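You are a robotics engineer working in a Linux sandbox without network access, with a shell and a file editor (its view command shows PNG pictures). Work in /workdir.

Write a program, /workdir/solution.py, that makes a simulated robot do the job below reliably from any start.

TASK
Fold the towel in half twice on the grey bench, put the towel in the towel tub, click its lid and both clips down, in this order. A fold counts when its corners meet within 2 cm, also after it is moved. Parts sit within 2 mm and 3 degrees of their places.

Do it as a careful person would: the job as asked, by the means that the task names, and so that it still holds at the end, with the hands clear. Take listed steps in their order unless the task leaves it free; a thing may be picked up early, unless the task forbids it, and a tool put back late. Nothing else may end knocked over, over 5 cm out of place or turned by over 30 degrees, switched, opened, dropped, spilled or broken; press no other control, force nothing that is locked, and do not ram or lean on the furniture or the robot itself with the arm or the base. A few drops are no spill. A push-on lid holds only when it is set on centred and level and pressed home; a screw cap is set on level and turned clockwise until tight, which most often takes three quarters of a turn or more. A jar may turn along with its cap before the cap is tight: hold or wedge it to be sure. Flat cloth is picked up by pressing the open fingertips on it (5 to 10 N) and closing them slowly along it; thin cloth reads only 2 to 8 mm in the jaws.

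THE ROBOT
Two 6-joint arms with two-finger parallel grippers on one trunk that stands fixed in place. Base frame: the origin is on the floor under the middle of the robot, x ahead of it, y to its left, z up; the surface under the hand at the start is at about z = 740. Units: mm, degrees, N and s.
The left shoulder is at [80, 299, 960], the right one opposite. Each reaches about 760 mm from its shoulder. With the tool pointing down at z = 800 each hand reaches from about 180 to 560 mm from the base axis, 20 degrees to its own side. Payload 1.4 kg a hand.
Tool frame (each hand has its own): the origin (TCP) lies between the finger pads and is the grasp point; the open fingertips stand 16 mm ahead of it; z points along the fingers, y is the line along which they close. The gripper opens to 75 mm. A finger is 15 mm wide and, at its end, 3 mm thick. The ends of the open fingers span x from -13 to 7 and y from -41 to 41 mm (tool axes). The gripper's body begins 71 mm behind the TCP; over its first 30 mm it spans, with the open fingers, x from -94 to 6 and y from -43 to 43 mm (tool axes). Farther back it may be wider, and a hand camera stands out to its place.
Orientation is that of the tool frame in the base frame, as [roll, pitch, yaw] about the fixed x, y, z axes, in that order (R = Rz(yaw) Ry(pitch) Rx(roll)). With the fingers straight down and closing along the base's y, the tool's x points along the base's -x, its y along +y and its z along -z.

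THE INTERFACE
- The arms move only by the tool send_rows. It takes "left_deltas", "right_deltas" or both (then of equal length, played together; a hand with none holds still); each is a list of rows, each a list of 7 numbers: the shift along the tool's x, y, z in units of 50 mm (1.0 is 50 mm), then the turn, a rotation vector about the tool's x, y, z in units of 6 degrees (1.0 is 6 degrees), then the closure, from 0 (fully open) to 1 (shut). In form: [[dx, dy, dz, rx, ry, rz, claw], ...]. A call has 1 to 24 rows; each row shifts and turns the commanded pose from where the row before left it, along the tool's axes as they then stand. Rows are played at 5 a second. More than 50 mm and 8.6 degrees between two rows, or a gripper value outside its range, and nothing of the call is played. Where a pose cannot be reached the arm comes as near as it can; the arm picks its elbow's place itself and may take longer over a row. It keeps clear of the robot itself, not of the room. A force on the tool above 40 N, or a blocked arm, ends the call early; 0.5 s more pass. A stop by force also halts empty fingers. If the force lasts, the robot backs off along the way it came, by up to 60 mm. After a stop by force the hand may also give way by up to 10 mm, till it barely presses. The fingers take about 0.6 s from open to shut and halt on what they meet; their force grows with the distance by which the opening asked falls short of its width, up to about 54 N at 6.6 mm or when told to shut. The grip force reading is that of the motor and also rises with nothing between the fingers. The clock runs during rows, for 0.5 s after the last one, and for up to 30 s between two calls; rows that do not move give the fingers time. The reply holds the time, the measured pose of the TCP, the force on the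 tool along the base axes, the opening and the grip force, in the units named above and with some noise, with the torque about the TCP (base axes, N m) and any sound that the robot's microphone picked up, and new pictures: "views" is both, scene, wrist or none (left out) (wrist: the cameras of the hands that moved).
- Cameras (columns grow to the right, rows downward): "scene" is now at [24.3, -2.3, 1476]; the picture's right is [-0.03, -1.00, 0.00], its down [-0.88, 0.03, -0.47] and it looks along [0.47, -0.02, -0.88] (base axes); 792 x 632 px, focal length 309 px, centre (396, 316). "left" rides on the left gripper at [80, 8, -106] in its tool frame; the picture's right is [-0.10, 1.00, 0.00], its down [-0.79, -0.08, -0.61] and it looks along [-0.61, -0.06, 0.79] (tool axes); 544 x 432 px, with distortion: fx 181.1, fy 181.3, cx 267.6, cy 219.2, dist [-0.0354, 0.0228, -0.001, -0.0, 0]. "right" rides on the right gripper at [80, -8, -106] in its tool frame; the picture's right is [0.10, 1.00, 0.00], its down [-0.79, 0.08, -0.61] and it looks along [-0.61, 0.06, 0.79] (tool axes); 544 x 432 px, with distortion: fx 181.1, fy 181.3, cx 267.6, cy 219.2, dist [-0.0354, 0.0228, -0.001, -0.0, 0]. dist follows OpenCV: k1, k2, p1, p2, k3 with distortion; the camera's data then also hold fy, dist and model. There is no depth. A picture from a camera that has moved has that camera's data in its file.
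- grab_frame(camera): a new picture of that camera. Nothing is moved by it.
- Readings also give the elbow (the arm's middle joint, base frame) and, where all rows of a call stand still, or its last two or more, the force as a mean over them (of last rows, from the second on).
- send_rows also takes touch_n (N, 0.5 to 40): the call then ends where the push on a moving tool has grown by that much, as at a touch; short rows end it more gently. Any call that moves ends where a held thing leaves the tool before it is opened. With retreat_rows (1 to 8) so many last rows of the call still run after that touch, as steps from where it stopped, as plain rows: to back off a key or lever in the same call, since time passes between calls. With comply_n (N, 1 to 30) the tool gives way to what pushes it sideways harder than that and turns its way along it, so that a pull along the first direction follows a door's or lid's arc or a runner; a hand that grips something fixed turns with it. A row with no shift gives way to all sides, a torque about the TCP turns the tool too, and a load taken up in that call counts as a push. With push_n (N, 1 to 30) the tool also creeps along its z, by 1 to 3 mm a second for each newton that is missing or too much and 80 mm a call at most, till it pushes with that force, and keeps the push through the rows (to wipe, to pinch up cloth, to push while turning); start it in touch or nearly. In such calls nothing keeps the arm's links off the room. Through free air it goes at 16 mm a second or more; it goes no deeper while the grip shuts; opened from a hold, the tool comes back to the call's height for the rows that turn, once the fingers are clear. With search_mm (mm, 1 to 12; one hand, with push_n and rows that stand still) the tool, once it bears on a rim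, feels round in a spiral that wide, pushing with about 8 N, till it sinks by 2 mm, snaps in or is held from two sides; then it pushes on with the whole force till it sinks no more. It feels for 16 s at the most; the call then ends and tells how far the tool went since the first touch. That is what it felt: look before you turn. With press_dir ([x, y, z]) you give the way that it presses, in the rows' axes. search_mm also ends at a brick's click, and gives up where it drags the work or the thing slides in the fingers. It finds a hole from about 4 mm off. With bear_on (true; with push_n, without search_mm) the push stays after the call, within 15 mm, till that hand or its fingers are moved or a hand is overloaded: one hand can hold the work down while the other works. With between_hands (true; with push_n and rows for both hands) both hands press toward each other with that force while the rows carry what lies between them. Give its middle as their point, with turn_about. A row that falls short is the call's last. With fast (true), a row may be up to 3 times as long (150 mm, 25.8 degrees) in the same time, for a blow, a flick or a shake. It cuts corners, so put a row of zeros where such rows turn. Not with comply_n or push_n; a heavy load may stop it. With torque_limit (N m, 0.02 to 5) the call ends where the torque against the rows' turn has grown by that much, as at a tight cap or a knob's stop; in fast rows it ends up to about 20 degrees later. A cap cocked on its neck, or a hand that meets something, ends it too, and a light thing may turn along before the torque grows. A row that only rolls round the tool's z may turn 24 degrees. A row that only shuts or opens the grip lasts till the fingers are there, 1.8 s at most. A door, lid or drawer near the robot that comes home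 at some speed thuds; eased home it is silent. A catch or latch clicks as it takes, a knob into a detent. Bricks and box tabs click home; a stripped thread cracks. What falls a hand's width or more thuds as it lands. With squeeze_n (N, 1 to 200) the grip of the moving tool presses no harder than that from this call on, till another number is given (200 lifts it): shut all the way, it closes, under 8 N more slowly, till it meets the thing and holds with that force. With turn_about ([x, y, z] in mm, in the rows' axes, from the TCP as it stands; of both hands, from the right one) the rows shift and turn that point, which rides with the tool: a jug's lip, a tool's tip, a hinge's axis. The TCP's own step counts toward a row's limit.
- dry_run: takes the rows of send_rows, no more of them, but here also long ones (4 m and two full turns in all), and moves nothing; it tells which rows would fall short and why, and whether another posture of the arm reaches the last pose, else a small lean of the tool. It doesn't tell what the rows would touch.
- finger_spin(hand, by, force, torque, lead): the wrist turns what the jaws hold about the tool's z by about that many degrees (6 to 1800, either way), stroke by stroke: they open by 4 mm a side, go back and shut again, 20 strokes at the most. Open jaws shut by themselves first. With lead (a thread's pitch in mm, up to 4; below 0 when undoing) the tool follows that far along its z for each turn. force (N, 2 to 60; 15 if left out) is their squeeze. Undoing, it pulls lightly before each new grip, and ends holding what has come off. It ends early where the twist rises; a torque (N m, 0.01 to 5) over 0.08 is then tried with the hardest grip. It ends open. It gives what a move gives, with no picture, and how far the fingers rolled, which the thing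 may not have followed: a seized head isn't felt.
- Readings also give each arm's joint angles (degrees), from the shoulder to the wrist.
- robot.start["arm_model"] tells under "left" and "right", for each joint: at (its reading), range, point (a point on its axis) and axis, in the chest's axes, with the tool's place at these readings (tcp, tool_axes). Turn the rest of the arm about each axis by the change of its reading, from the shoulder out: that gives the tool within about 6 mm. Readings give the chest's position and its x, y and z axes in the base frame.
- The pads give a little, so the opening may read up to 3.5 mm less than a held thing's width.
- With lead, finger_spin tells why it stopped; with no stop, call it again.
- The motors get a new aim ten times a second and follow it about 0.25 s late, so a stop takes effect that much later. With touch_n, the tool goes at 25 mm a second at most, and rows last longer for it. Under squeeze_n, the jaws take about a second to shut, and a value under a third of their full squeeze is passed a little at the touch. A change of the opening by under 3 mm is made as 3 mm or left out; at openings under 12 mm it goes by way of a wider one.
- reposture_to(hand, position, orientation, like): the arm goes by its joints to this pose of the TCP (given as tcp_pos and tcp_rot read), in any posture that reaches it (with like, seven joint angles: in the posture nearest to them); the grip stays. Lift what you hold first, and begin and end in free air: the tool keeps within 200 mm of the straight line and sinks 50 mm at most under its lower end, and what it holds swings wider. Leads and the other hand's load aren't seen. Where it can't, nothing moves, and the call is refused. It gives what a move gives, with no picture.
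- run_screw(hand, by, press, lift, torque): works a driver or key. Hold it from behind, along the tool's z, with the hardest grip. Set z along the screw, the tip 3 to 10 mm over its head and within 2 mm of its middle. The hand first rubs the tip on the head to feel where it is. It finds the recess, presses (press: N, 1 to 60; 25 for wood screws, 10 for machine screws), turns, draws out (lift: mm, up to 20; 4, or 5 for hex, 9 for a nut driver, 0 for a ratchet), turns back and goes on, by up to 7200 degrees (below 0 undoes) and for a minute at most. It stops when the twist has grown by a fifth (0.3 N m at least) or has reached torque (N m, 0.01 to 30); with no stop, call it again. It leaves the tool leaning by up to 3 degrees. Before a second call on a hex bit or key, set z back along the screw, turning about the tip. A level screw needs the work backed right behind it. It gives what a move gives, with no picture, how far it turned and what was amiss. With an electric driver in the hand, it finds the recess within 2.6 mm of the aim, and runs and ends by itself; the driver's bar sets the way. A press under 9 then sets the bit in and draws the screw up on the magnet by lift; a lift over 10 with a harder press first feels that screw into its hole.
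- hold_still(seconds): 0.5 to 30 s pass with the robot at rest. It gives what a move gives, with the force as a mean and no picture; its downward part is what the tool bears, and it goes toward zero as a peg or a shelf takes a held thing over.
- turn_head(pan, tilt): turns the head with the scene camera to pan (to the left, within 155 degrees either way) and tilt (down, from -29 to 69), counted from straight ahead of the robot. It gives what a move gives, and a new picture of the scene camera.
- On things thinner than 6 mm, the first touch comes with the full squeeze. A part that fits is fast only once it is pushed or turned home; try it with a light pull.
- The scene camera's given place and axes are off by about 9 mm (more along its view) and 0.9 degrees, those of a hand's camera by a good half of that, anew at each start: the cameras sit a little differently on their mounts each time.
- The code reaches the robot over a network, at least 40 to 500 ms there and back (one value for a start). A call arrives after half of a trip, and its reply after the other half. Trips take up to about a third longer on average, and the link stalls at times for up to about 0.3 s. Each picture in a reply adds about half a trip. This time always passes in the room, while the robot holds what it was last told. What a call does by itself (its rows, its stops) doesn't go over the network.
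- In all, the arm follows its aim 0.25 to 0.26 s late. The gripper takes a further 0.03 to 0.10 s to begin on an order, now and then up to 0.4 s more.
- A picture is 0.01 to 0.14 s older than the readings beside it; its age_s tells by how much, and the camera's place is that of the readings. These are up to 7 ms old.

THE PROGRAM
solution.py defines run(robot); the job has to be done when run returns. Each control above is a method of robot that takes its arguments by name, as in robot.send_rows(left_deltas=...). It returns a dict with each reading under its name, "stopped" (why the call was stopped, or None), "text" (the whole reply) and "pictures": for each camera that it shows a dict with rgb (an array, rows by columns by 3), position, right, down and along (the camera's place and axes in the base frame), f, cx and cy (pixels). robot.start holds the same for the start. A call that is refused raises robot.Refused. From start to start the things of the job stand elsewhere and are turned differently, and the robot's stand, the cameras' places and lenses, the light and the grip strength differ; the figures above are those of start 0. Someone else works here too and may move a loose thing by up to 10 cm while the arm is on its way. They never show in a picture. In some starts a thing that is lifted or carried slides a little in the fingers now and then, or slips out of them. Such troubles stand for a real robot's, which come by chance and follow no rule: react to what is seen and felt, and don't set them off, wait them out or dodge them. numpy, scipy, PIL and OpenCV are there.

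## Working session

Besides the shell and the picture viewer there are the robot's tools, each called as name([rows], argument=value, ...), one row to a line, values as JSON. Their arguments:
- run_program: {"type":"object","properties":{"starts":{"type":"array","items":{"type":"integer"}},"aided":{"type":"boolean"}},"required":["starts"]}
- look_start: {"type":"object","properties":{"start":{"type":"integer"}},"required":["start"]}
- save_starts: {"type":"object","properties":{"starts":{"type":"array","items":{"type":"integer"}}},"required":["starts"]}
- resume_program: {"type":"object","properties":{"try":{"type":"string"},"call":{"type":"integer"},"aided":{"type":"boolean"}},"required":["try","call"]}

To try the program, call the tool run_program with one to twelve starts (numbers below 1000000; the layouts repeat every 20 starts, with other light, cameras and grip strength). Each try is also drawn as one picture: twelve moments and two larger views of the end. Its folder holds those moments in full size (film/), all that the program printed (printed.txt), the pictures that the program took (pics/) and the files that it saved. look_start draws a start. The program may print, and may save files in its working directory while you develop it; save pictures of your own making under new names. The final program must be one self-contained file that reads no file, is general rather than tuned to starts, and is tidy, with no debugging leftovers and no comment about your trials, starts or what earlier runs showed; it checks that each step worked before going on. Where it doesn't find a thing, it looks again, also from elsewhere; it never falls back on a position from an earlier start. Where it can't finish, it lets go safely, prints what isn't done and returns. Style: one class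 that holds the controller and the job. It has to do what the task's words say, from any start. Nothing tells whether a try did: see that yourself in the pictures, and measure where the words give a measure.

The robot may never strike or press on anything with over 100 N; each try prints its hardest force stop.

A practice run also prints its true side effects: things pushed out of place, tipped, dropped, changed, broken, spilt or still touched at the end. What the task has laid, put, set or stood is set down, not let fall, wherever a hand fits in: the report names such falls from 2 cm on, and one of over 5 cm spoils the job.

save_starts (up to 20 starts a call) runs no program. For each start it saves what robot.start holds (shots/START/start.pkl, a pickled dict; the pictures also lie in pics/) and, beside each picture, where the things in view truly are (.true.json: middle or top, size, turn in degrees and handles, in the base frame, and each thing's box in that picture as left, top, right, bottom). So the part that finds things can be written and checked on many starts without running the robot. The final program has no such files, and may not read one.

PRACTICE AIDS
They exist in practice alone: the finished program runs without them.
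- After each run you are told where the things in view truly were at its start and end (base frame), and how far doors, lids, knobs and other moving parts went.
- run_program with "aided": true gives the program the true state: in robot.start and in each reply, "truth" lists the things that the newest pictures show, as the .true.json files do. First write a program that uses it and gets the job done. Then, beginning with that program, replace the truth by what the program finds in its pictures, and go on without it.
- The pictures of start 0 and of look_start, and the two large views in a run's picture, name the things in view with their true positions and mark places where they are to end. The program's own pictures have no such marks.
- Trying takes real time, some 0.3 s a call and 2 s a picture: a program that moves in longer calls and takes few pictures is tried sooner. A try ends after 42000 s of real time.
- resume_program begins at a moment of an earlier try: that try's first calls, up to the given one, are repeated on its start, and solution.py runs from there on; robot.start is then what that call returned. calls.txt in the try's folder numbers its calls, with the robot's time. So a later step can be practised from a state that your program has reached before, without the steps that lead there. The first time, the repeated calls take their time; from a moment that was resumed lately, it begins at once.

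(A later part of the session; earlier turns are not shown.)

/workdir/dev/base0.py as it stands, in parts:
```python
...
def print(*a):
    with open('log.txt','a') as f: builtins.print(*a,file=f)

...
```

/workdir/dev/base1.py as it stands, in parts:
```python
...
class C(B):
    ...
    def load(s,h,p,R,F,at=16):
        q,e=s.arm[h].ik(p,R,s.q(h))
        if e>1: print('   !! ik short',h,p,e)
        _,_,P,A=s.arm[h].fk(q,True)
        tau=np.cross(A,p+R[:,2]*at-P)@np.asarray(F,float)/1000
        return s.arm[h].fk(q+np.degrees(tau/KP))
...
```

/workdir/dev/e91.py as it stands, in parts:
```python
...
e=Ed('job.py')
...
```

View /workdir/pics/z.png

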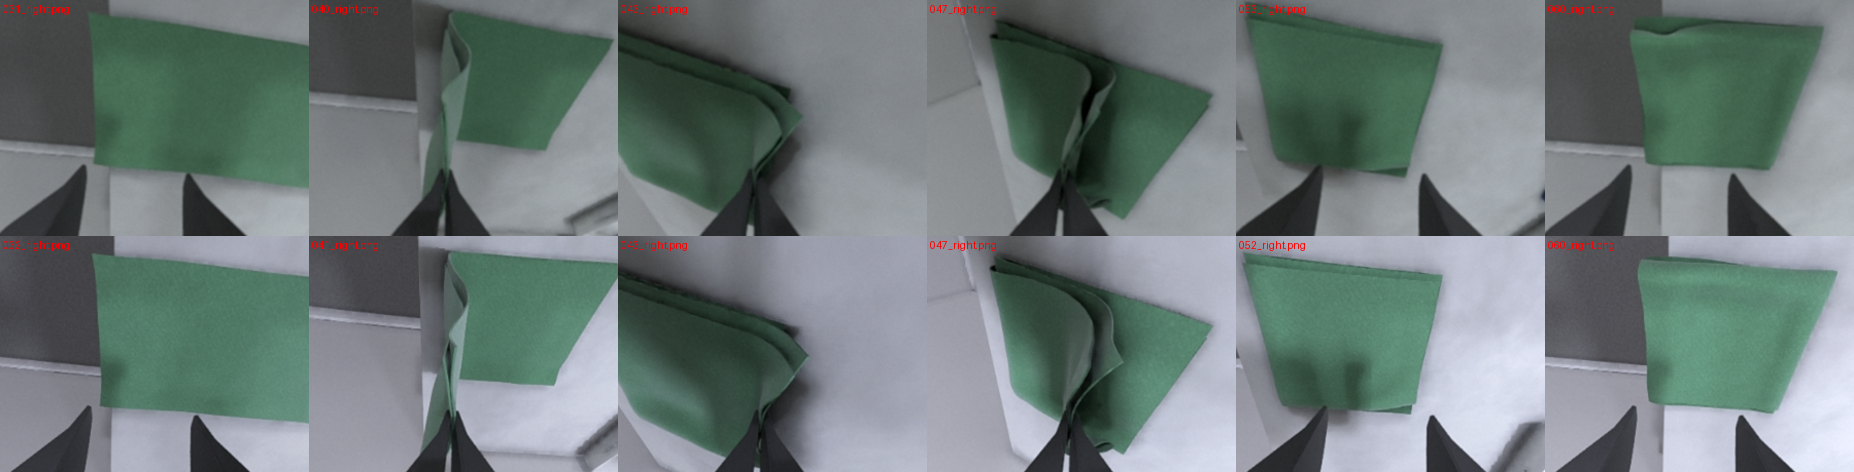

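```bash
cd /workdir/dev; cat > tab.py <<'E'
import sys,re,glob,pickle,numpy as np
from scipy.spatial.distance import pdist
from multiprocessing import Pool
def one(d):
    if not glob.glob(d+'/log.pkl'): return
    s=int(d.split('start')[1]); L,snaps=pickle.load(open(d+'/log.pkl','rb')); txt=open(d+'/log.txt').read()
    def T(i,n='towel'): return next(x for _,_,r in L[i::-1] for x in r.get('truth') or [] if x['name']==n)
    def I(n): return [int(m) for m in re.findall(r'#(\d+) t\d+ r\d+ %s '%n,txt)]
    if not I('lay_packet'): return
    C=lambda i:np.array(T(i)['own_corners'],float)
    r=dict(d=d.split('/')[-1],s=s,lay=s%20,along=s%20 in(5,6,7,8,11,13,14,15))
    k=I('second_fold')[-1]; r['F1']=C(I('first_fold')[-1]); r['F2']=C(k); r['turned']=C([i for i in I('slide_folded') if i>k][-1]); r['tub']=C(I('lay_packet')[-1]); r['end']=C(len(L)-1)
    r['held']=C(I('lay_packet')[-2]); r['hang']=C(I('lay_packet')[-3]); r['top']=T(len(L)-1)['top_z']-740
    r['F2held']=C(I('second_fold')[-2]); r['F2trial']=C(I('second_fold')[1])
    t=T(I('lay_packet')[-1],'towel tub'); r['tubyaw']=t['yaw']; r['tubc']=np.array(t['centre'])
    g=[(float(x),float(z),float(w)) for x,z,w in re.findall(r'take_hems +r\((\S+) \S+ (\S+)\) e\d+ o(\S+)',txt) if float(w)<20 and float(z)<17]
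    r['grips']=g; r['holds']=[tuple(map(float,m)) for m in re.findall(r'take_hems \((\S+) \((\S+) (\S+)\)\)',txt)]
    r['drape'],r['tilt']=map(float,re.findall(r'take_packet \((\S+) (\S+)\)',txt)[0])
    r['tilt2']=pickle.loads(snaps[k])['hem_tilt']
    r['lp']=[tuple(map(float,m)) for m in re.findall(r'lay_packet +r\((\S+) (\S+) (\S+)\) e(\d+) o(\S+)',txt)]
    r['sf']=[tuple(map(float,m)) for m in re.findall(r'second_fold +r\((\S+) (\S+) (\S+)\) e(\d+) o(\S+)',txt)]
    return r
if __name__=='__main__':
    R=[r for r in Pool(6).map(one,[d for b in sys.argv[1:] for d in sorted(glob.glob(f'/workdir/runs/{b}_start*'))]) if r]
    pickle.dump(R,open('/tmp/tab.pkl','wb')); print(len(R))
E
python3 tab.py 077 078 088 094 100 101
cat > tab2.py <<'E'
import pickle,numpy as np
from scipy.spatial.distance import pdist
np.set_printoptions(precision=1,suppress=True,linewidth=200)
R=pickle.load(open('/tmp/tab.pkl','rb'))
def frame(r,st):
    if st in('F2','F2held'): return np.array([[-1,0],[0,1.]])
    if st=='turned': return np.array([[1,0],[0,-1.]])
    y=np.radians((r['tubyaw']+90-45)%180+45-90-90); y=np.radians((r['tubyaw']+90+45)%180-45); a=np.array([np.cos(y),np.sin(y)]); return np.array([a,[-a[1],a[0]]])
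def rel(r,st):
    c=r[st][:,:2]@frame(r,st).T; return c-c.mean(0)
if __name__=='__main__':
    for st in('F2held','F2','turned','held','tub'):
        A=np.array([rel(r,st) for r in R]); z=np.array([r[st][:,2]-r[st][:,2].mean() for r in R])
        print(st,'side',A[...,0].mean(0),A[...,0].std(0),'out',A[...,1].mean(0),A[...,1].std(0),'z',z.mean(0),z.std(0))
    for r in sorted(R,key=lambda r:(r['lay'],r['d'])):
        o=lambda st:(lambda a:(a[0]+a[1]-a[2]-a[3])/2)(rel(r,st))
        print('%2d%s %-15s'%(r['lay'],'xa'[r['along']],r['d'].replace('start','')),'x%3.0f t%2.0f d%3.0f | x%3.0f t%2.0f d%3.0f o%.1f |'%(r['holds'][0][0],r['tilt2'],r['holds'][0][2],r['holds'][1][0],r['tilt'],r['holds'][1][2],r['grips'][-1][2]),' '.join('%3.0f%4.0f,'%tuple(o(st)) for st in('F2','turned','held','tub')),'%2.0f top%2.0f'%(pdist(r['end']).max(),r['top']))
E
python3 tab2.py
```

```text
multiprocessing.pool.RemoteTraceback: 
"""
Traceback (most recent call last):
  File "/workdir/dev/tab.py", line 15, in one
    t=T(I('lay_packet')[-1],'towel tub'); r['tubyaw']=t['yaw']; r['tubc']=np.array(t['centre'])
                                                                                   ~^^^^^^^^^^
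KeyError: 'centre'
"""

The above exception was the direct cause of the following exception:

Traceback (most recent call last):
  File "/workdir/dev/tab.py", line 24, in <module>
    R=[r for r in Pool(6).map(one,[d for b in sys.argv[1:] for d in sorted(glob.glob(f'/workdir/runs/{b}_start*'))]) if r]
                  ~~~~~~~~~~~^^^^^^^^^^^^^^^^^^^^^^^^^^^^^^^^^^^^^^^^^^^^^^^^^^^^^^^^^^^^^^^^^^^^^^^^^^^^^^^^^^^^^^^
KeyError: 'centre'
Traceback (most recent call last):
  File "/workdir/dev/tab2.py", line 4, in <module>
    R=pickle.load(open('/tmp/tab.pkl','rb'))
                  ~~~~^^^^^^^^^^^^^^^^^^^^^
FileNotFoundError: [Errno 2] No such file or directory: '/tmp/tab.pkl'
```

```bash
cd /workdir/dev; sed -i "s/if x\['name'\]==n)/if x['name']==n and 'centre' in x)/" tab.py; python3 tab.py 077 078 088 094 100 101 && python3 tab2.py
```

```text
70
F2held side [ 0.  -3.2 -1.1  4.3] [1.8 2.4 1.7 1.2] out [ 0.4 -5.1  2.6  2.1] [2.  2.1 1.7 1.2] z [ 1.4 10.4 -6.3 -5.5] [2.4 2.8 2.2 2.2]
F2 side [ 0.3 -1.6 -2.1  3.4] [1.7 2.6 1.8 1.3] out [-0.3 -3.6  2.2  1.7] [2.1 1.8 1.9 1.3] z [ 0.2  3.8 -2.5 -1.5] [0.4 0.8 0.4 0.5]
turned side [ 0.3 -2.1 -1.6  3.4] [1.6 2.6 1.8 1.4] out [-0.1 -2.4  1.1  1.5] [1.9 2.  1.9 1.4] z [ 1.1  6.3 -6.  -1.5] [1.3 0.9 1.2 0.6]
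held side [ 1.1 -3.6 -1.4  4. ] [1.8 2.8 2.6 1.7] out [ 2.9  6.3 -9.3 -0. ] [2.2 2.5 4.  2.2] z [-0.9 -5.7  6.3  0.4] [2.5 2.5 4.3 1.8]
tub side [ 0.4 -1.8 -1.7  3.1] [1.8 2.7 2.3 1.5] out [ 2.5  1.8 -3.1 -1.2] [1.8 2.  2.1 1.6] z [ 0.2 -4.2  2.6  1.4] [0.6 0.5 0.5 0.5]
 0x 077_300         x397 t15 d 14 | x425 t15 d 16 o5.5 |  -2  -1,  -2   0,   0  12,   0   6,  9 top20
 0x 100_6000        x399 t15 d 15 | x423 t15 d 17 o5.2 |  -2  -4,  -2  -3,  -1   8,  -0   2,  8 top19
 1x 077_301         x396 t15 d 15 | x423 t15 d 20 o4.8 |  -2   0,  -1   1,  -2  12,   2   6, 12 top20
 1x 088_3101        x397 t15 d 14 | x422 t15 d 21 o5.0 |  -4  -3,  -4  -0,  -4   9,  -1   9, 12 top21
 1x 100_6001        x398 t15 d 14 | x421 t15 d 12 o5.2 |  -0  -2,  -1   0,  -1   5,   0   3,  9 top18
 2x 077_302         x397 t15 d 19 | x419 t15 d 18 o4.8 |   1  -1,   2   0,   2  10,   4   6, 12 top20
 2x 088_2002        x397 t15 d 18 | x424 t18 d 16 o4.8 |   1  -0,   0   0,   2   7,   2   4, 10 top23
 2x 094_4002        x396 t15 d 20 | x416 t15 d 11 o4.9 |   4  -2,   4   0,   6   9,   6   6, 11 top21
 2x 094_4022        x397 t15 d 14 | x422 t18 d 18 o4.8 |  -2  -2,  -3  -1,  -1   8,   1   3,  9 top25
 2x 100_6002        x399 t15 d 18 | x425 t18 d 17 o4.8 |  -2   0,  -2   2,  -0   6,   1   4, 10 top26
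 3x 078_323         x396 t15 d 16 | x427 t18 d 22 o4.8 |  -0  -4,  -2  -2,  -4  14,   1   4, 10 top21
 3x 088_2003        x391 t15 d 21 | x409 t15 d 16 o4.8 |  -4   1,  -5   2,  -4  12,  -3   6, 11 top19
 3x 088_503063      x395 t15 d 20 | x419 t15 d 15 o4.8 |  -0  -2,  -2  -1,   0  19,   1   6, 11 top20
 3x 100_6003        x397 t15 d 16 | x421 t15 d 18 o4.8 |   8  -3,   6  -1,   8  13,  11   5, 16 top20
 3x 101_782263      x396 t15 d 19 | x416 t15 d 18 o6.5 |   2  -2,   2  -1,   1   6,   2   4,  9 top19
 4x 078_324         x400 t15 d 14 | x423 t15 d 16 o4.9 |  -2  -0,  -3   0,  -2   8,  -2   6, 10 top22
 4x 100_6004        x392 t15 d 18 | x413 t15 d 17 o4.9 |  -6   0,  -6   3,  -2  16,  -3  10, 13 top20
 5a 077_305         x402 t15 d 15 | x419 t15 d 17 o4.8 |  -2  -4,  -2  -3,  -4   8,  -4   6, 10 top19
 5a 088_73085       x395 t15 d 16 | x421 t15 d 18 o4.8 |   0  -8,   0  -7,  -7  11,  -2   4, 10 top19
 5a 100_6005        x392 t15 d 16 | x420 t15 d 17 o4.7 |  -2  -2,  -3   0,  -4  13,  -3   4,  8 top18
 5a 101_48165       x402 t15 d 18 | x420 t15 d 18 o4.9 |  -0  -1,  -1  -0,  -3   8,  -2   6, 10 top18
 6a 077_306         x397 t15 d 17 | x418 t15 d 14 o5.6 |  -0  -1,  -0   1,  -2   7,  -2   6, 11 top18
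 6a 088_3006        x399 t15 d 15 | x421 t15 d 16 o5.1 |   1  -2,   0   0,  -4  14,  -2  14, 19 top22
 6a 100_6006        x397 t15 d 15 | x419 t15 d 19 o4.8 |   0  -2,  -0   0,  -1  10,   0   8, 11 top19
 7a 077_307         x404 t15 d 12 | x426 t15 d 16 o5.0 |   0  -4,  -2  -2,  -3  10,  -0   8, 10 top24
 7a 100_6007        x401 t15 d 14 | x423 t15 d 14 o4.9 |   0  -2,   0  -1,  -0   7,  -0   4,  7 top19
 8a 078_308         x400 t15 d 13 | x425 t15 d 19 o4.9 |  -1  -6,  -0  -5, -10  14,  -4   5, 10 top19
 8a 088_3108        x401 t15 d 13 | x427 t15 d 17 o4.9 |   0  -6,  -0  -4,  -5  12,  -2   3,  9 top18
 8a 088_73088       x398 t15 d 18 | x421 t15 d 17 o5.0 |  -2   0,  -2   2,  -4   6,  -4   7, 11 top19
 8a 100_6008        x395 t15 d 16 | x439 t15 d 21 o6.2 |  -2  -2,  -3   0,  -4   9,  -5   2,  9 top18
 9x 077_309         x393 t15 d 17 | x424 t15 d 16 o4.6 |  -1 -10,  -3 -10,  -4   2,  -2  -3,  9 top19
 9x 088_3049        x395 t15 d 13 | x425 t15 d 12 o4.4 |  -0 -10,  -1  -8,   4  11,   1  -3,  7 top29
 9x 100_6009        x393 t15 d 19 | x420 t15 d 21 o4.9 |   2  -4,   2  -2,   4  15,   3   3, 10 top19
 9x 101_613929      x392 t15 d 15 | x422 t15 d 16 o5.0 |  -1  -3,  -2  -2,  -1   6,   0   4,  8 top28
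10x 078_330         x399 t15 d 12 | x430 t15 d 17 o4.8 |   2 -10,   2  -8,  -1   6,   2   2,  8 top19
10x 094_4010        x398 t15 d 12 | x429 t15 d 17 o4.5 |  -2 -10,  -2  -8,  -5   5,  -4   3,  9 top32
10x 100_6010        x399 t15 d 16 | x428 t15 d 17 o5.0 |  -2  -5,  -2  -4,  -4  10,  -2   2,  9 top19
11a 077_311         x394 t15 d 16 | x421 t15 d 19 o4.8 |  -4  -2,  -4   0,  -5   8,  -5   2, 13 top23
11a 094_4011        x399 t15 d 16 | x427 t15 d  8 o4.5 |   2  -5,   2  -2,  -1  10,   1  15, 17 top25
11a 101_816411      x400 t15 d 13 | x424 t15 d 17 o5.5 |  -2  -3,  -2  -2,  -4  12,  -3   6, 12 top17
12x 078_312         x402 t15 d 13 | x430 t15 d 18 o4.8 |  -6  -3,  -6  -2,  -6   8,  -4   4,  9 top19
12x 078_332         x402 t15 d 12 | x440 t15 d 15 o4.9 |  -2  -6,  -2  -6,  -3   7,  -3   0,  9 top19
12x 094_4012        x403 t15 d 13 | x434 t15 d 16 o4.9 |  -2  -6,  -2  -5,  -4   6,  -2   0,  6 top19
12x 100_5012        x393 t15 d 17 | x432 t15 d 17 o4.3 |  -4  -4,  -4  -2,  -3   9,  -3   1,  9 top18
12x 101_427732      x402 t15 d 16 | x440 t15 d 16 o4.8 |  -8  -2,  -8  -1,  -8   7,  -7   2, 15 top25
13a 077_313         x394 t15 d 16 | x421 t15 d 16 o6.5 |  -4  -0,  -5   1,  -6   3,  -7   7, 13 top19
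13a 078_333         x398 t15 d 13 | x429 t15 d 18 o4.9 |   0  -8,   0  -7,  -8  15,  -6   6, 12 top19
13a 094_4013        x399 t15 d 15 | x428 t15 d 18 o4.7 |   0  -6,   0  -4,  -4  14,  -1   3,  8 top19
13a 101_93253       x401 t15 d 15 | x424 t15 d 17 o4.8 |  -5  -4,  -5  -2,  -6  10,  -8   5, 14 top23
14a 078_334         x399 t15 d 16 | x432 t15 d 20 o4.9 |  -4   0,  -4   2, -10  16,  -5  11, 15 top27
14a 088_3114        x401 t15 d 12 | x428 t15 d 16 o4.8 |  -2  -6,  -2  -5,  -5   7,  -3   5,  9 top19
14a 094_4014        x394 t15 d 18 | x418 t15 d 20 o4.9 |  10  -6,   9  -6,   6   8,   8  -0, 13 top26
14a 101_660194      x400 t15 d 11 | x421 t15 d 16 o4.8 |  -2  -2,  -2  -2,  -3  14,  -4   4,  9 top19
15a 078_335         x438 t15 d 13 | x470 t15 d 12 o4.8 |  -4  -6,  -4  -5,  -7   7,  -5   4,  8 top23
15a 088_3135        x438 t15 d 14 | x467 t15 d 15 o5.1 |  -6  -6,  -6  -5,  -9   4,  -6   3, 13 top19
15a 094_4015        x436 t15 d 14 | x459 t15 d 15 o4.8 |  -1  -7,  -2  -6,  -5   6,  -3   2,  9 top18
15a 101_248815      x433 t15 d 15 | x459 t15 d 18 o4.9 |   0  -6,   0  -5,  -4   7,  -1   0,  9 top18
16x 077_316         x399 t15 d 16 | x419 t15 d 16 o4.7 |  -2  -2,  -2  -0,  -0  11,  -0   5,  9 top19
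16x 094_4016        x394 t15 d 15 | x416 t15 d 19 o5.2 |  -2  -6,  -2  -6,  -5  12,  -0   6, 10 top20
16x 101_571636      x398 t15 d 18 | x413 t15 d 15 o5.0 |   1  -2,   0   0,   4  15,   1   5,  9 top18
17x 078_337         x400 t18 d 16 | x426 t18 d 14 o4.9 |  -4  -4,  -5  -2,  -2  12,  -4   6, 12 top19
17x 088_503077      x400 t15 d 15 | x431 t18 d 19 o4.7 |  -4  -6,  -4  -4,  -1  10,  -3  -2, 10 top25
17x 094_4017        x399 t15 d 15 | x432 t18 d 15 o4.6 |  -4  -4,  -4  -2,   0  12,  -3   5, 13 top21
17x 101_139977      x403 t15 d 13 | x431 t18 d 18 o4.8 |  -4  -6,  -4  -5,  -6   7,  -4   4,  9 top19
18x 078_338         x396 t15 d 15 | x427 t15 d 18 o4.7 |  -3 -10,  -4  -9,  -6   4,  -4   1, 12 top19
18x 094_4018        x401 t15 d 16 | x434 t15 d 18 o5.0 |  -2  -4,  -3  -3,  -4   6,  -2   4,  9 top24
18x 101_904358      x395 t15 d 15 | x424 t15 d 16 o4.9 |   2  -9,   2  -9,   0   6,   2  -1,  9 top19
19x 078_339         x399 t18 d 11 | x430 t18 d 15 o5.1 |  -0  -4,  -1  -4,  -0   6,   1   3, 11 top22
19x 094_4019        x400 t15 d 12 | x423 t18 d 16 o4.6 |  -2  -4,  -3  -3,  -3   4,  -2   2,  9 top26
19x 101_355519      x397 t15 d 15 | x426 t18 d 17 o5.0 |  -2  -4,  -2  -2,  -1   6,  -1   4, 10 top19
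```

```bash
cd /workdir/dev; cat > tab3.py <<'E'
from tab2 import *
def o(r,st): a=rel(r,st); return (a[0]+a[1]-a[2]-a[3])/2
def gz(r,k):
    two=[g for g in r['grips'] if g[2]<3.6]; return (two[0] if k==2 else r['grips'][-1])[1]
F=dict(along=lambda r:r['along'],z2=lambda r:gz(r,2),z4=lambda r:gz(r,4),d2=lambda r:r['holds'][0][2],d4=lambda r:r['holds'][1][2],a2=lambda r:r['holds'][0][1],a4=lambda r:r['holds'][1][1],o4=lambda r:r['grips'][-1][2],
 F2out=lambda r:o(r,'F2')[1],F2side=lambda r:o(r,'F2')[0],x=lambda r:r['holds'][0][0],y=lambda r:r['sf'][-2][1],zland=lambda r:r['sf'][-2][2],zrel=lambda r:r['lp'][-2][2],erel=lambda r:r['lp'][-2][3],tuby=lambda r:r['lp'][-2][1],puck=lambda r:r['top'])
Y=dict(F2out=F['F2out'],F2side=F['F2side'],creep=lambda r:o(r,'tub')[1]-o(r,'F2')[1],tubout=lambda r:o(r,'tub')[1],sidecreep=lambda r:o(r,'tub')[0]-o(r,'F2')[0],gap=lambda r:pdist(r['end']).max())
Xs={k:np.array([f(r) for r in R],float) for k,f in F.items()}
print({k:'%.1f±%.1f'%(v.mean(),v.std()) for k,v in Xs.items()})
for n,f in Y.items():
    y=np.array([f(r) for r in R]); print('\n',n,'%.1f±%.1f'%(y.mean(),y.std()),' '.join('%s %.2f'%(k,np.corrcoef(x,y)[0,1]) for k,x in Xs.items() if abs(np.corrcoef(x,y)[0,1])>.25 and k!=n))
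    ch=[]
    for _ in range(3):
        def fit(ks):
            A=np.c_[np.array([Xs[k] for k in ks]).T,np.ones(len(y))]; w=np.linalg.lstsq(A,y,rcond=None)[0]; return (y-A@w).std(),w
        b=min((k for k in Xs if k not in ch and k!=n and not(n.startswith('F2') and k in('z4','d4','a4','o4','zrel','erel','puck'))),key=lambda k:fit(ch+[k])[0]); ch.append(b); s,w=fit(ch); print('   ',ch,np.round(w,2).tolist(),'rest %.2f'%s)
E
python3 tab3.py
```

```text
{'along': '0.4±0.5', 'z2': '4.1±2.8', 'z4': '6.4±2.2', 'd2': '15.3±2.2', 'd4': '16.8±2.3', 'a2': '-10.3±1.3', 'a4': '17.6±1.2', 'o4': '4.9±0.4', 'F2out': '-3.9±2.9', 'F2side': '-1.3±2.7', 'x': '400.0±9.4', 'y': '-127.0±58.8', 'zland': '13.4±1.9', 'zrel': '18.6±1.9', 'erel': '7.1±2.4', 'tuby': '-51.2±32.3', 'puck': '20.8±3.1'}

 F2out -3.9±2.9 z2 0.54 d2 0.43 a2 -0.31 a4 -0.31 o4 0.31 y -0.37 zrel -0.28 erel -0.28
    ['z2'] [0.54, -6.07] rest 2.41
    ['z2', 'F2side'] [0.65, -0.37, -6.97] rest 2.21
    ['z2', 'F2side', 'd2'] [0.54, -0.4, 0.4, -12.7] rest 2.06

 F2side -1.3±2.7 z2 0.30 zland 0.42
    ['zland'] [0.61, -9.43] rest 2.49
    ['zland', 'F2out'] [0.63, -0.18, -10.4] rest 2.43
    ['zland', 'F2out', 'z2'] [0.38, -0.36, 0.36, -9.2] rest 2.32

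 creep 8.1±2.9 along 0.29 a2 0.32 F2out -0.39 erel 0.38
    ['F2out'] [-0.4, 6.56] rest 2.70
    ['F2out', 'along'] [-0.4, 1.75, 5.86] rest 2.56
    ['F2out', 'along', 'z2'] [-0.54, 1.66, 0.26, 4.28] rest 2.48

 tubout 4.2±3.2 along 0.27 z2 0.47 F2out 0.54 tuby -0.26
    ['F2out'] [0.6, 6.56] rest 2.70
    ['F2out', 'along'] [0.6, 1.75, 5.86] rest 2.56
    ['F2out', 'along', 'z2'] [0.46, 1.66, 0.26, 4.28] rest 2.48

 sidecreep -0.1±1.8 along -0.74 F2out 0.37 erel -0.29
    ['along'] [-2.79, 1.01] rest 1.24
    ['along', 'F2out'] [-2.79, 0.24, 1.94] rest 1.03
    ['along', 'F2out', 'o4'] [-2.69, 0.27, -0.84, 6.18] rest 0.98

 gap 10.4±2.4 
    ['F2out'] [0.2, 11.21] rest 2.30
    ['F2out', 'along'] [0.2, 1.01, 10.8] rest 2.25
    ['F2out', 'along', 'puck'] [0.21, 1.2, 0.19, 6.88] rest 2.18
```

```bash
cd /workdir/dev; grep -E "second_fold|take_hems" ../runs/100_start6003/log.txt | cut -c1-150; cat > tab4.py <<'E'
from tab2 import *
import re
def o(r,st): a=rel(r,st); return (a[0]+a[1]-a[2]-a[3])/2
rows=[]
for r in R:
    sf=np.array(r['sf']); c=r['F2trial']; t=np.array([[-1,0],[0,1.]])@(c[0]+c[1]-c[2]-c[3])[:2]/2
    sh=(sf[3,:2]-sf[1,:2])*[-1,1]; two=[g for g in r['grips'] if g[2]<3.6][0]
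    rows.append((*t,*sh,*o(r,'F2held'),*o(r,'F2'),c[0,2]-740,c[1,2]-740,two[1],r['holds'][0][2],sf[1,2]))
A=np.array(rows); names='tside tout shside shout hside hout side out z0 z1 z2 d2 zl'.split()
print({n:'%.1f±%.1f'%(a.mean(),a.std()) for n,a in zip(names,A.T)})
def fit(y,*ks):
    M=np.c_[A[:,[names.index(k) for k in ks]],np.ones(len(A))]; yy=A[:,names.index(y)]; w=np.linalg.lstsq(M,yy,rcond=None)[0]; print(y,ks,np.round(w,2).tolist(),'rest %.2f of %.2f'%((yy-M@w).std(),yy.std()))
fit('side','shside'); fit('side','shside','z2'); fit('side','tside','shside'); fit('out','shout'); fit('out','shout','z2'); fit('out','z2','d2'); fit('out','shout','z2','d2'); fit('out','tout','shout'); fit('out','shside','z2','d2');fit('out','zl','z2','d2')
for i in np.argsort(-abs(A[:,6]+1.3))[:9]: print(R[i]['d'],A[i])
E
python3 tab4.py
```

```text
#58 t113 r373 take_hems  r(397 -433 3.9) e2 o75.0 | 
#59 t116 r377 take_hems  r(396 -400 0.37) e1 o24.0 | 
#60 t119 r388 take_hems  r(396 -397 8.2) e8 o3.0 | d 5 5 356 356 x356 c0(331 -418 749) c3(333 -62 742) top 754
#61 t120 r392 take_hems  r(397 -395 26.4) e2 o2.9 | d 5 5 355 355 x355 c0(331 -418 765) c3(333 -63 742) top 774
    take_hems (397 (-11.1 15.7))
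#63 t124 r414 second_fold  r(397 -351 163) e2 o2.9 | d 10 5 255 264 x263 c0(333 -368 916) c3(325 -181 742) top 917
#66 t129 r440 second_fold  r(391 -178 17.1) e6 o2.9 | d 3 4 25 25 x25 c0(329 -163 762) c3(326 -179 742) top 769
#70 t139 r483 second_fold  r(387 -234 69) e2 o2.9 | d 26 5 78 102 x101 c0(326 -217 811) c3(325 -180 742) top 824
#73 t141 r497 second_fold  r(384 -197 17.1) e4 o2.9 | d 8 5 16 26 x24 c0(324 -181 758) c3(326 -177 742) top 770
#75 t144 r508 second_fold  r(383 -184 60) e1 o29.9 | d 5 5 4 13 x9 c0(322 -178 743) c3(326 -177 742) top 756
#91 t182 r604 take_hems  r(419 -434 3.8) e3 o75.0 | 
#92 t187 r619 take_hems  r(420 -400 0.26) e1 o24.0 | d 6 4 4 13 x9 c0(474 -424 737) c3(470 -424 736) top 756 tub(651 152 769 69 0)
#93 t190 r642 take_hems  r(421 -396 9.3) e9 o4.8 | d 6 5 6 15 x11 c0(474 -425 753) c3(468 -425 751) top 761
#94 t191 r649 take_hems  r(420 -396 25.8) e1 o4.6 | d 4 6 5 13 x11 c0(473 -426 771) c3(468 -425 770) top 779
    take_hems (421 (17.3 18.5))
{'tside': '-1.2±2.8', 'tout': '11.6±3.9', 'shside': '-1.0±3.8', 'shout': '-19.0±4.2', 'hside': '-3.2±2.5', 'hout': '-4.7±2.5', 'side': '-1.3±2.7', 'out': '-3.9±2.9', 'z0': '9.8±6.2', 'z1': '18.3±5.1', 'z2': '4.1±2.8', 'd2': '15.3±2.2', 'zl': '14.0±2.2'}
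side ('shside',) [0.42, -0.85] rest 2.25 of 2.74
side ('shside', 'z2') [0.38, 0.14, -1.47] rest 2.21 of 2.74
side ('tside', 'shside') [0.94, 0.96, 0.82] rest 1.51 of 2.74
out ('shout',) [-0.23, -8.16] rest 2.70 of 2.86
out ('shout', 'z2') [-0.11, 0.49, -7.91] rest 2.37 of 2.86
out ('z2', 'd2') [0.44, 0.35, -10.92] rest 2.30 of 2.86
out ('shout', 'z2', 'd2') [-0.15, 0.34, 0.41, -14.44] rest 2.23 of 2.86
out ('tout', 'shout') [0.61, 0.25, -6.12] rest 2.40 of 2.86
out ('shside', 'z2', 'd2') [-0.1, 0.48, 0.36, -11.4] rest 2.27 of 2.86
out ('zl', 'z2', 'd2') [-0.51, 0.59, 0.55, -7.56] rest 2.15 of 2.86
094_start4014 [ -1.   10.    6.  -23.    6.5 -12.5   9.5  -6.5  21.   30.    5.2  17.9  17.6]
100_start6003 [ -2.   14.    7.  -19.    4.5  -7.    7.5  -3.   22.   23.    8.2  15.7  17.1]
101_start427732 [ -5.5  12.   -3.  -19.   -9.5  -3.   -8.   -2.5   5.   15.    1.1  15.7  11.7]
094_start4002 [ -3.   14.    5.  -21.    0.   -4.5   3.5  -2.   23.   26.    8.4  19.9  16.8]
078_start312 [  0.5  14.   -3.  -22.   -6.5  -3.5  -5.5  -3.    7.   14.    2.1  12.6  10.4]
088_start3135 [ -2.5  11.5  -3.  -20.   -6.   -5.5  -5.5  -6.5   6.   15.   -0.4  13.9  11.3]
100_start6004 [  0.5  12.   -7.  -18.   -8.   -2.   -5.5   0.5  14.   25.    5.6  17.6  16. ]
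100_start6009 [ -1.5  11.5   2.  -15.3   0.   -3.    2.5  -3.5  19.   21.    3.9  19.3  16.2]
094_start4011 [ -3.5  10.    3.  -17.   -0.5  -7.5   2.5  -5.   18.   24.    7.5  15.6  18. ]
```

```bash
cd /workdir; md5sum solution.py dev/clean_102.py; ls; ls dev | head -100; wc -l dev/core.py dev/job.py
```

```text
9344f0d28f06aa30d66ec9d5770c0c9e  solution.py
9344f0d28f06aa30d66ec9d5770c0c9e  dev/clean_102.py
__pycache__
dev
pics
runs
shots
solution.py
start0
tab.py
a1.py
a10.py
a11.py
a2.py
a3.py
a4.py
a5.py
a6.py
a7.py
a8.py
a9.py
arm0.py
b1.py
b2.py
b3.py
b4.py
b5.py
base0.py
base1.py
bm.py
c.py
c1.py
c2.py
c3.py
c4.py
cl.py
clean_030.py
clean_079.py
clean_093.py
clean_095.py
clean_102.py
core.py
core_013.py
core_017.py
core_018.py
core_019.py
core_020.py
core_025.py
core_028.py
core_029.py
core_032.py
core_034.py
core_035.py
core_042.py
core_047.py
core_048.py
core_052.py
core_053.py
core_063.py
core_074.py
core_077.py
core_078.py
core_081.py
core_093.py
core_100.py
core_102.py
core_old.py
cur.py
d1.py
d2.py
d3.py
dbg.py
e1.py
e2.py
e3.py
e4.py
e5.py
e6.py
e7.py
e78.py
e79.py
e8.py
e80.py
e81.py
e82.py
e83.py
e9.py
e90.py
e91.py
e92.py
ed.py
exp.py
f1.py
f2.py
f3.py
f4.py
f5.py
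f6.py
f7.py
fake.py
fb.py
g1.py
g2.py
g3.py
g4.py
g5.py
g6.py
go.sh
grip.pkl
h1.py
  612 dev/core.py
  712 dev/job.py
 1324 total
```

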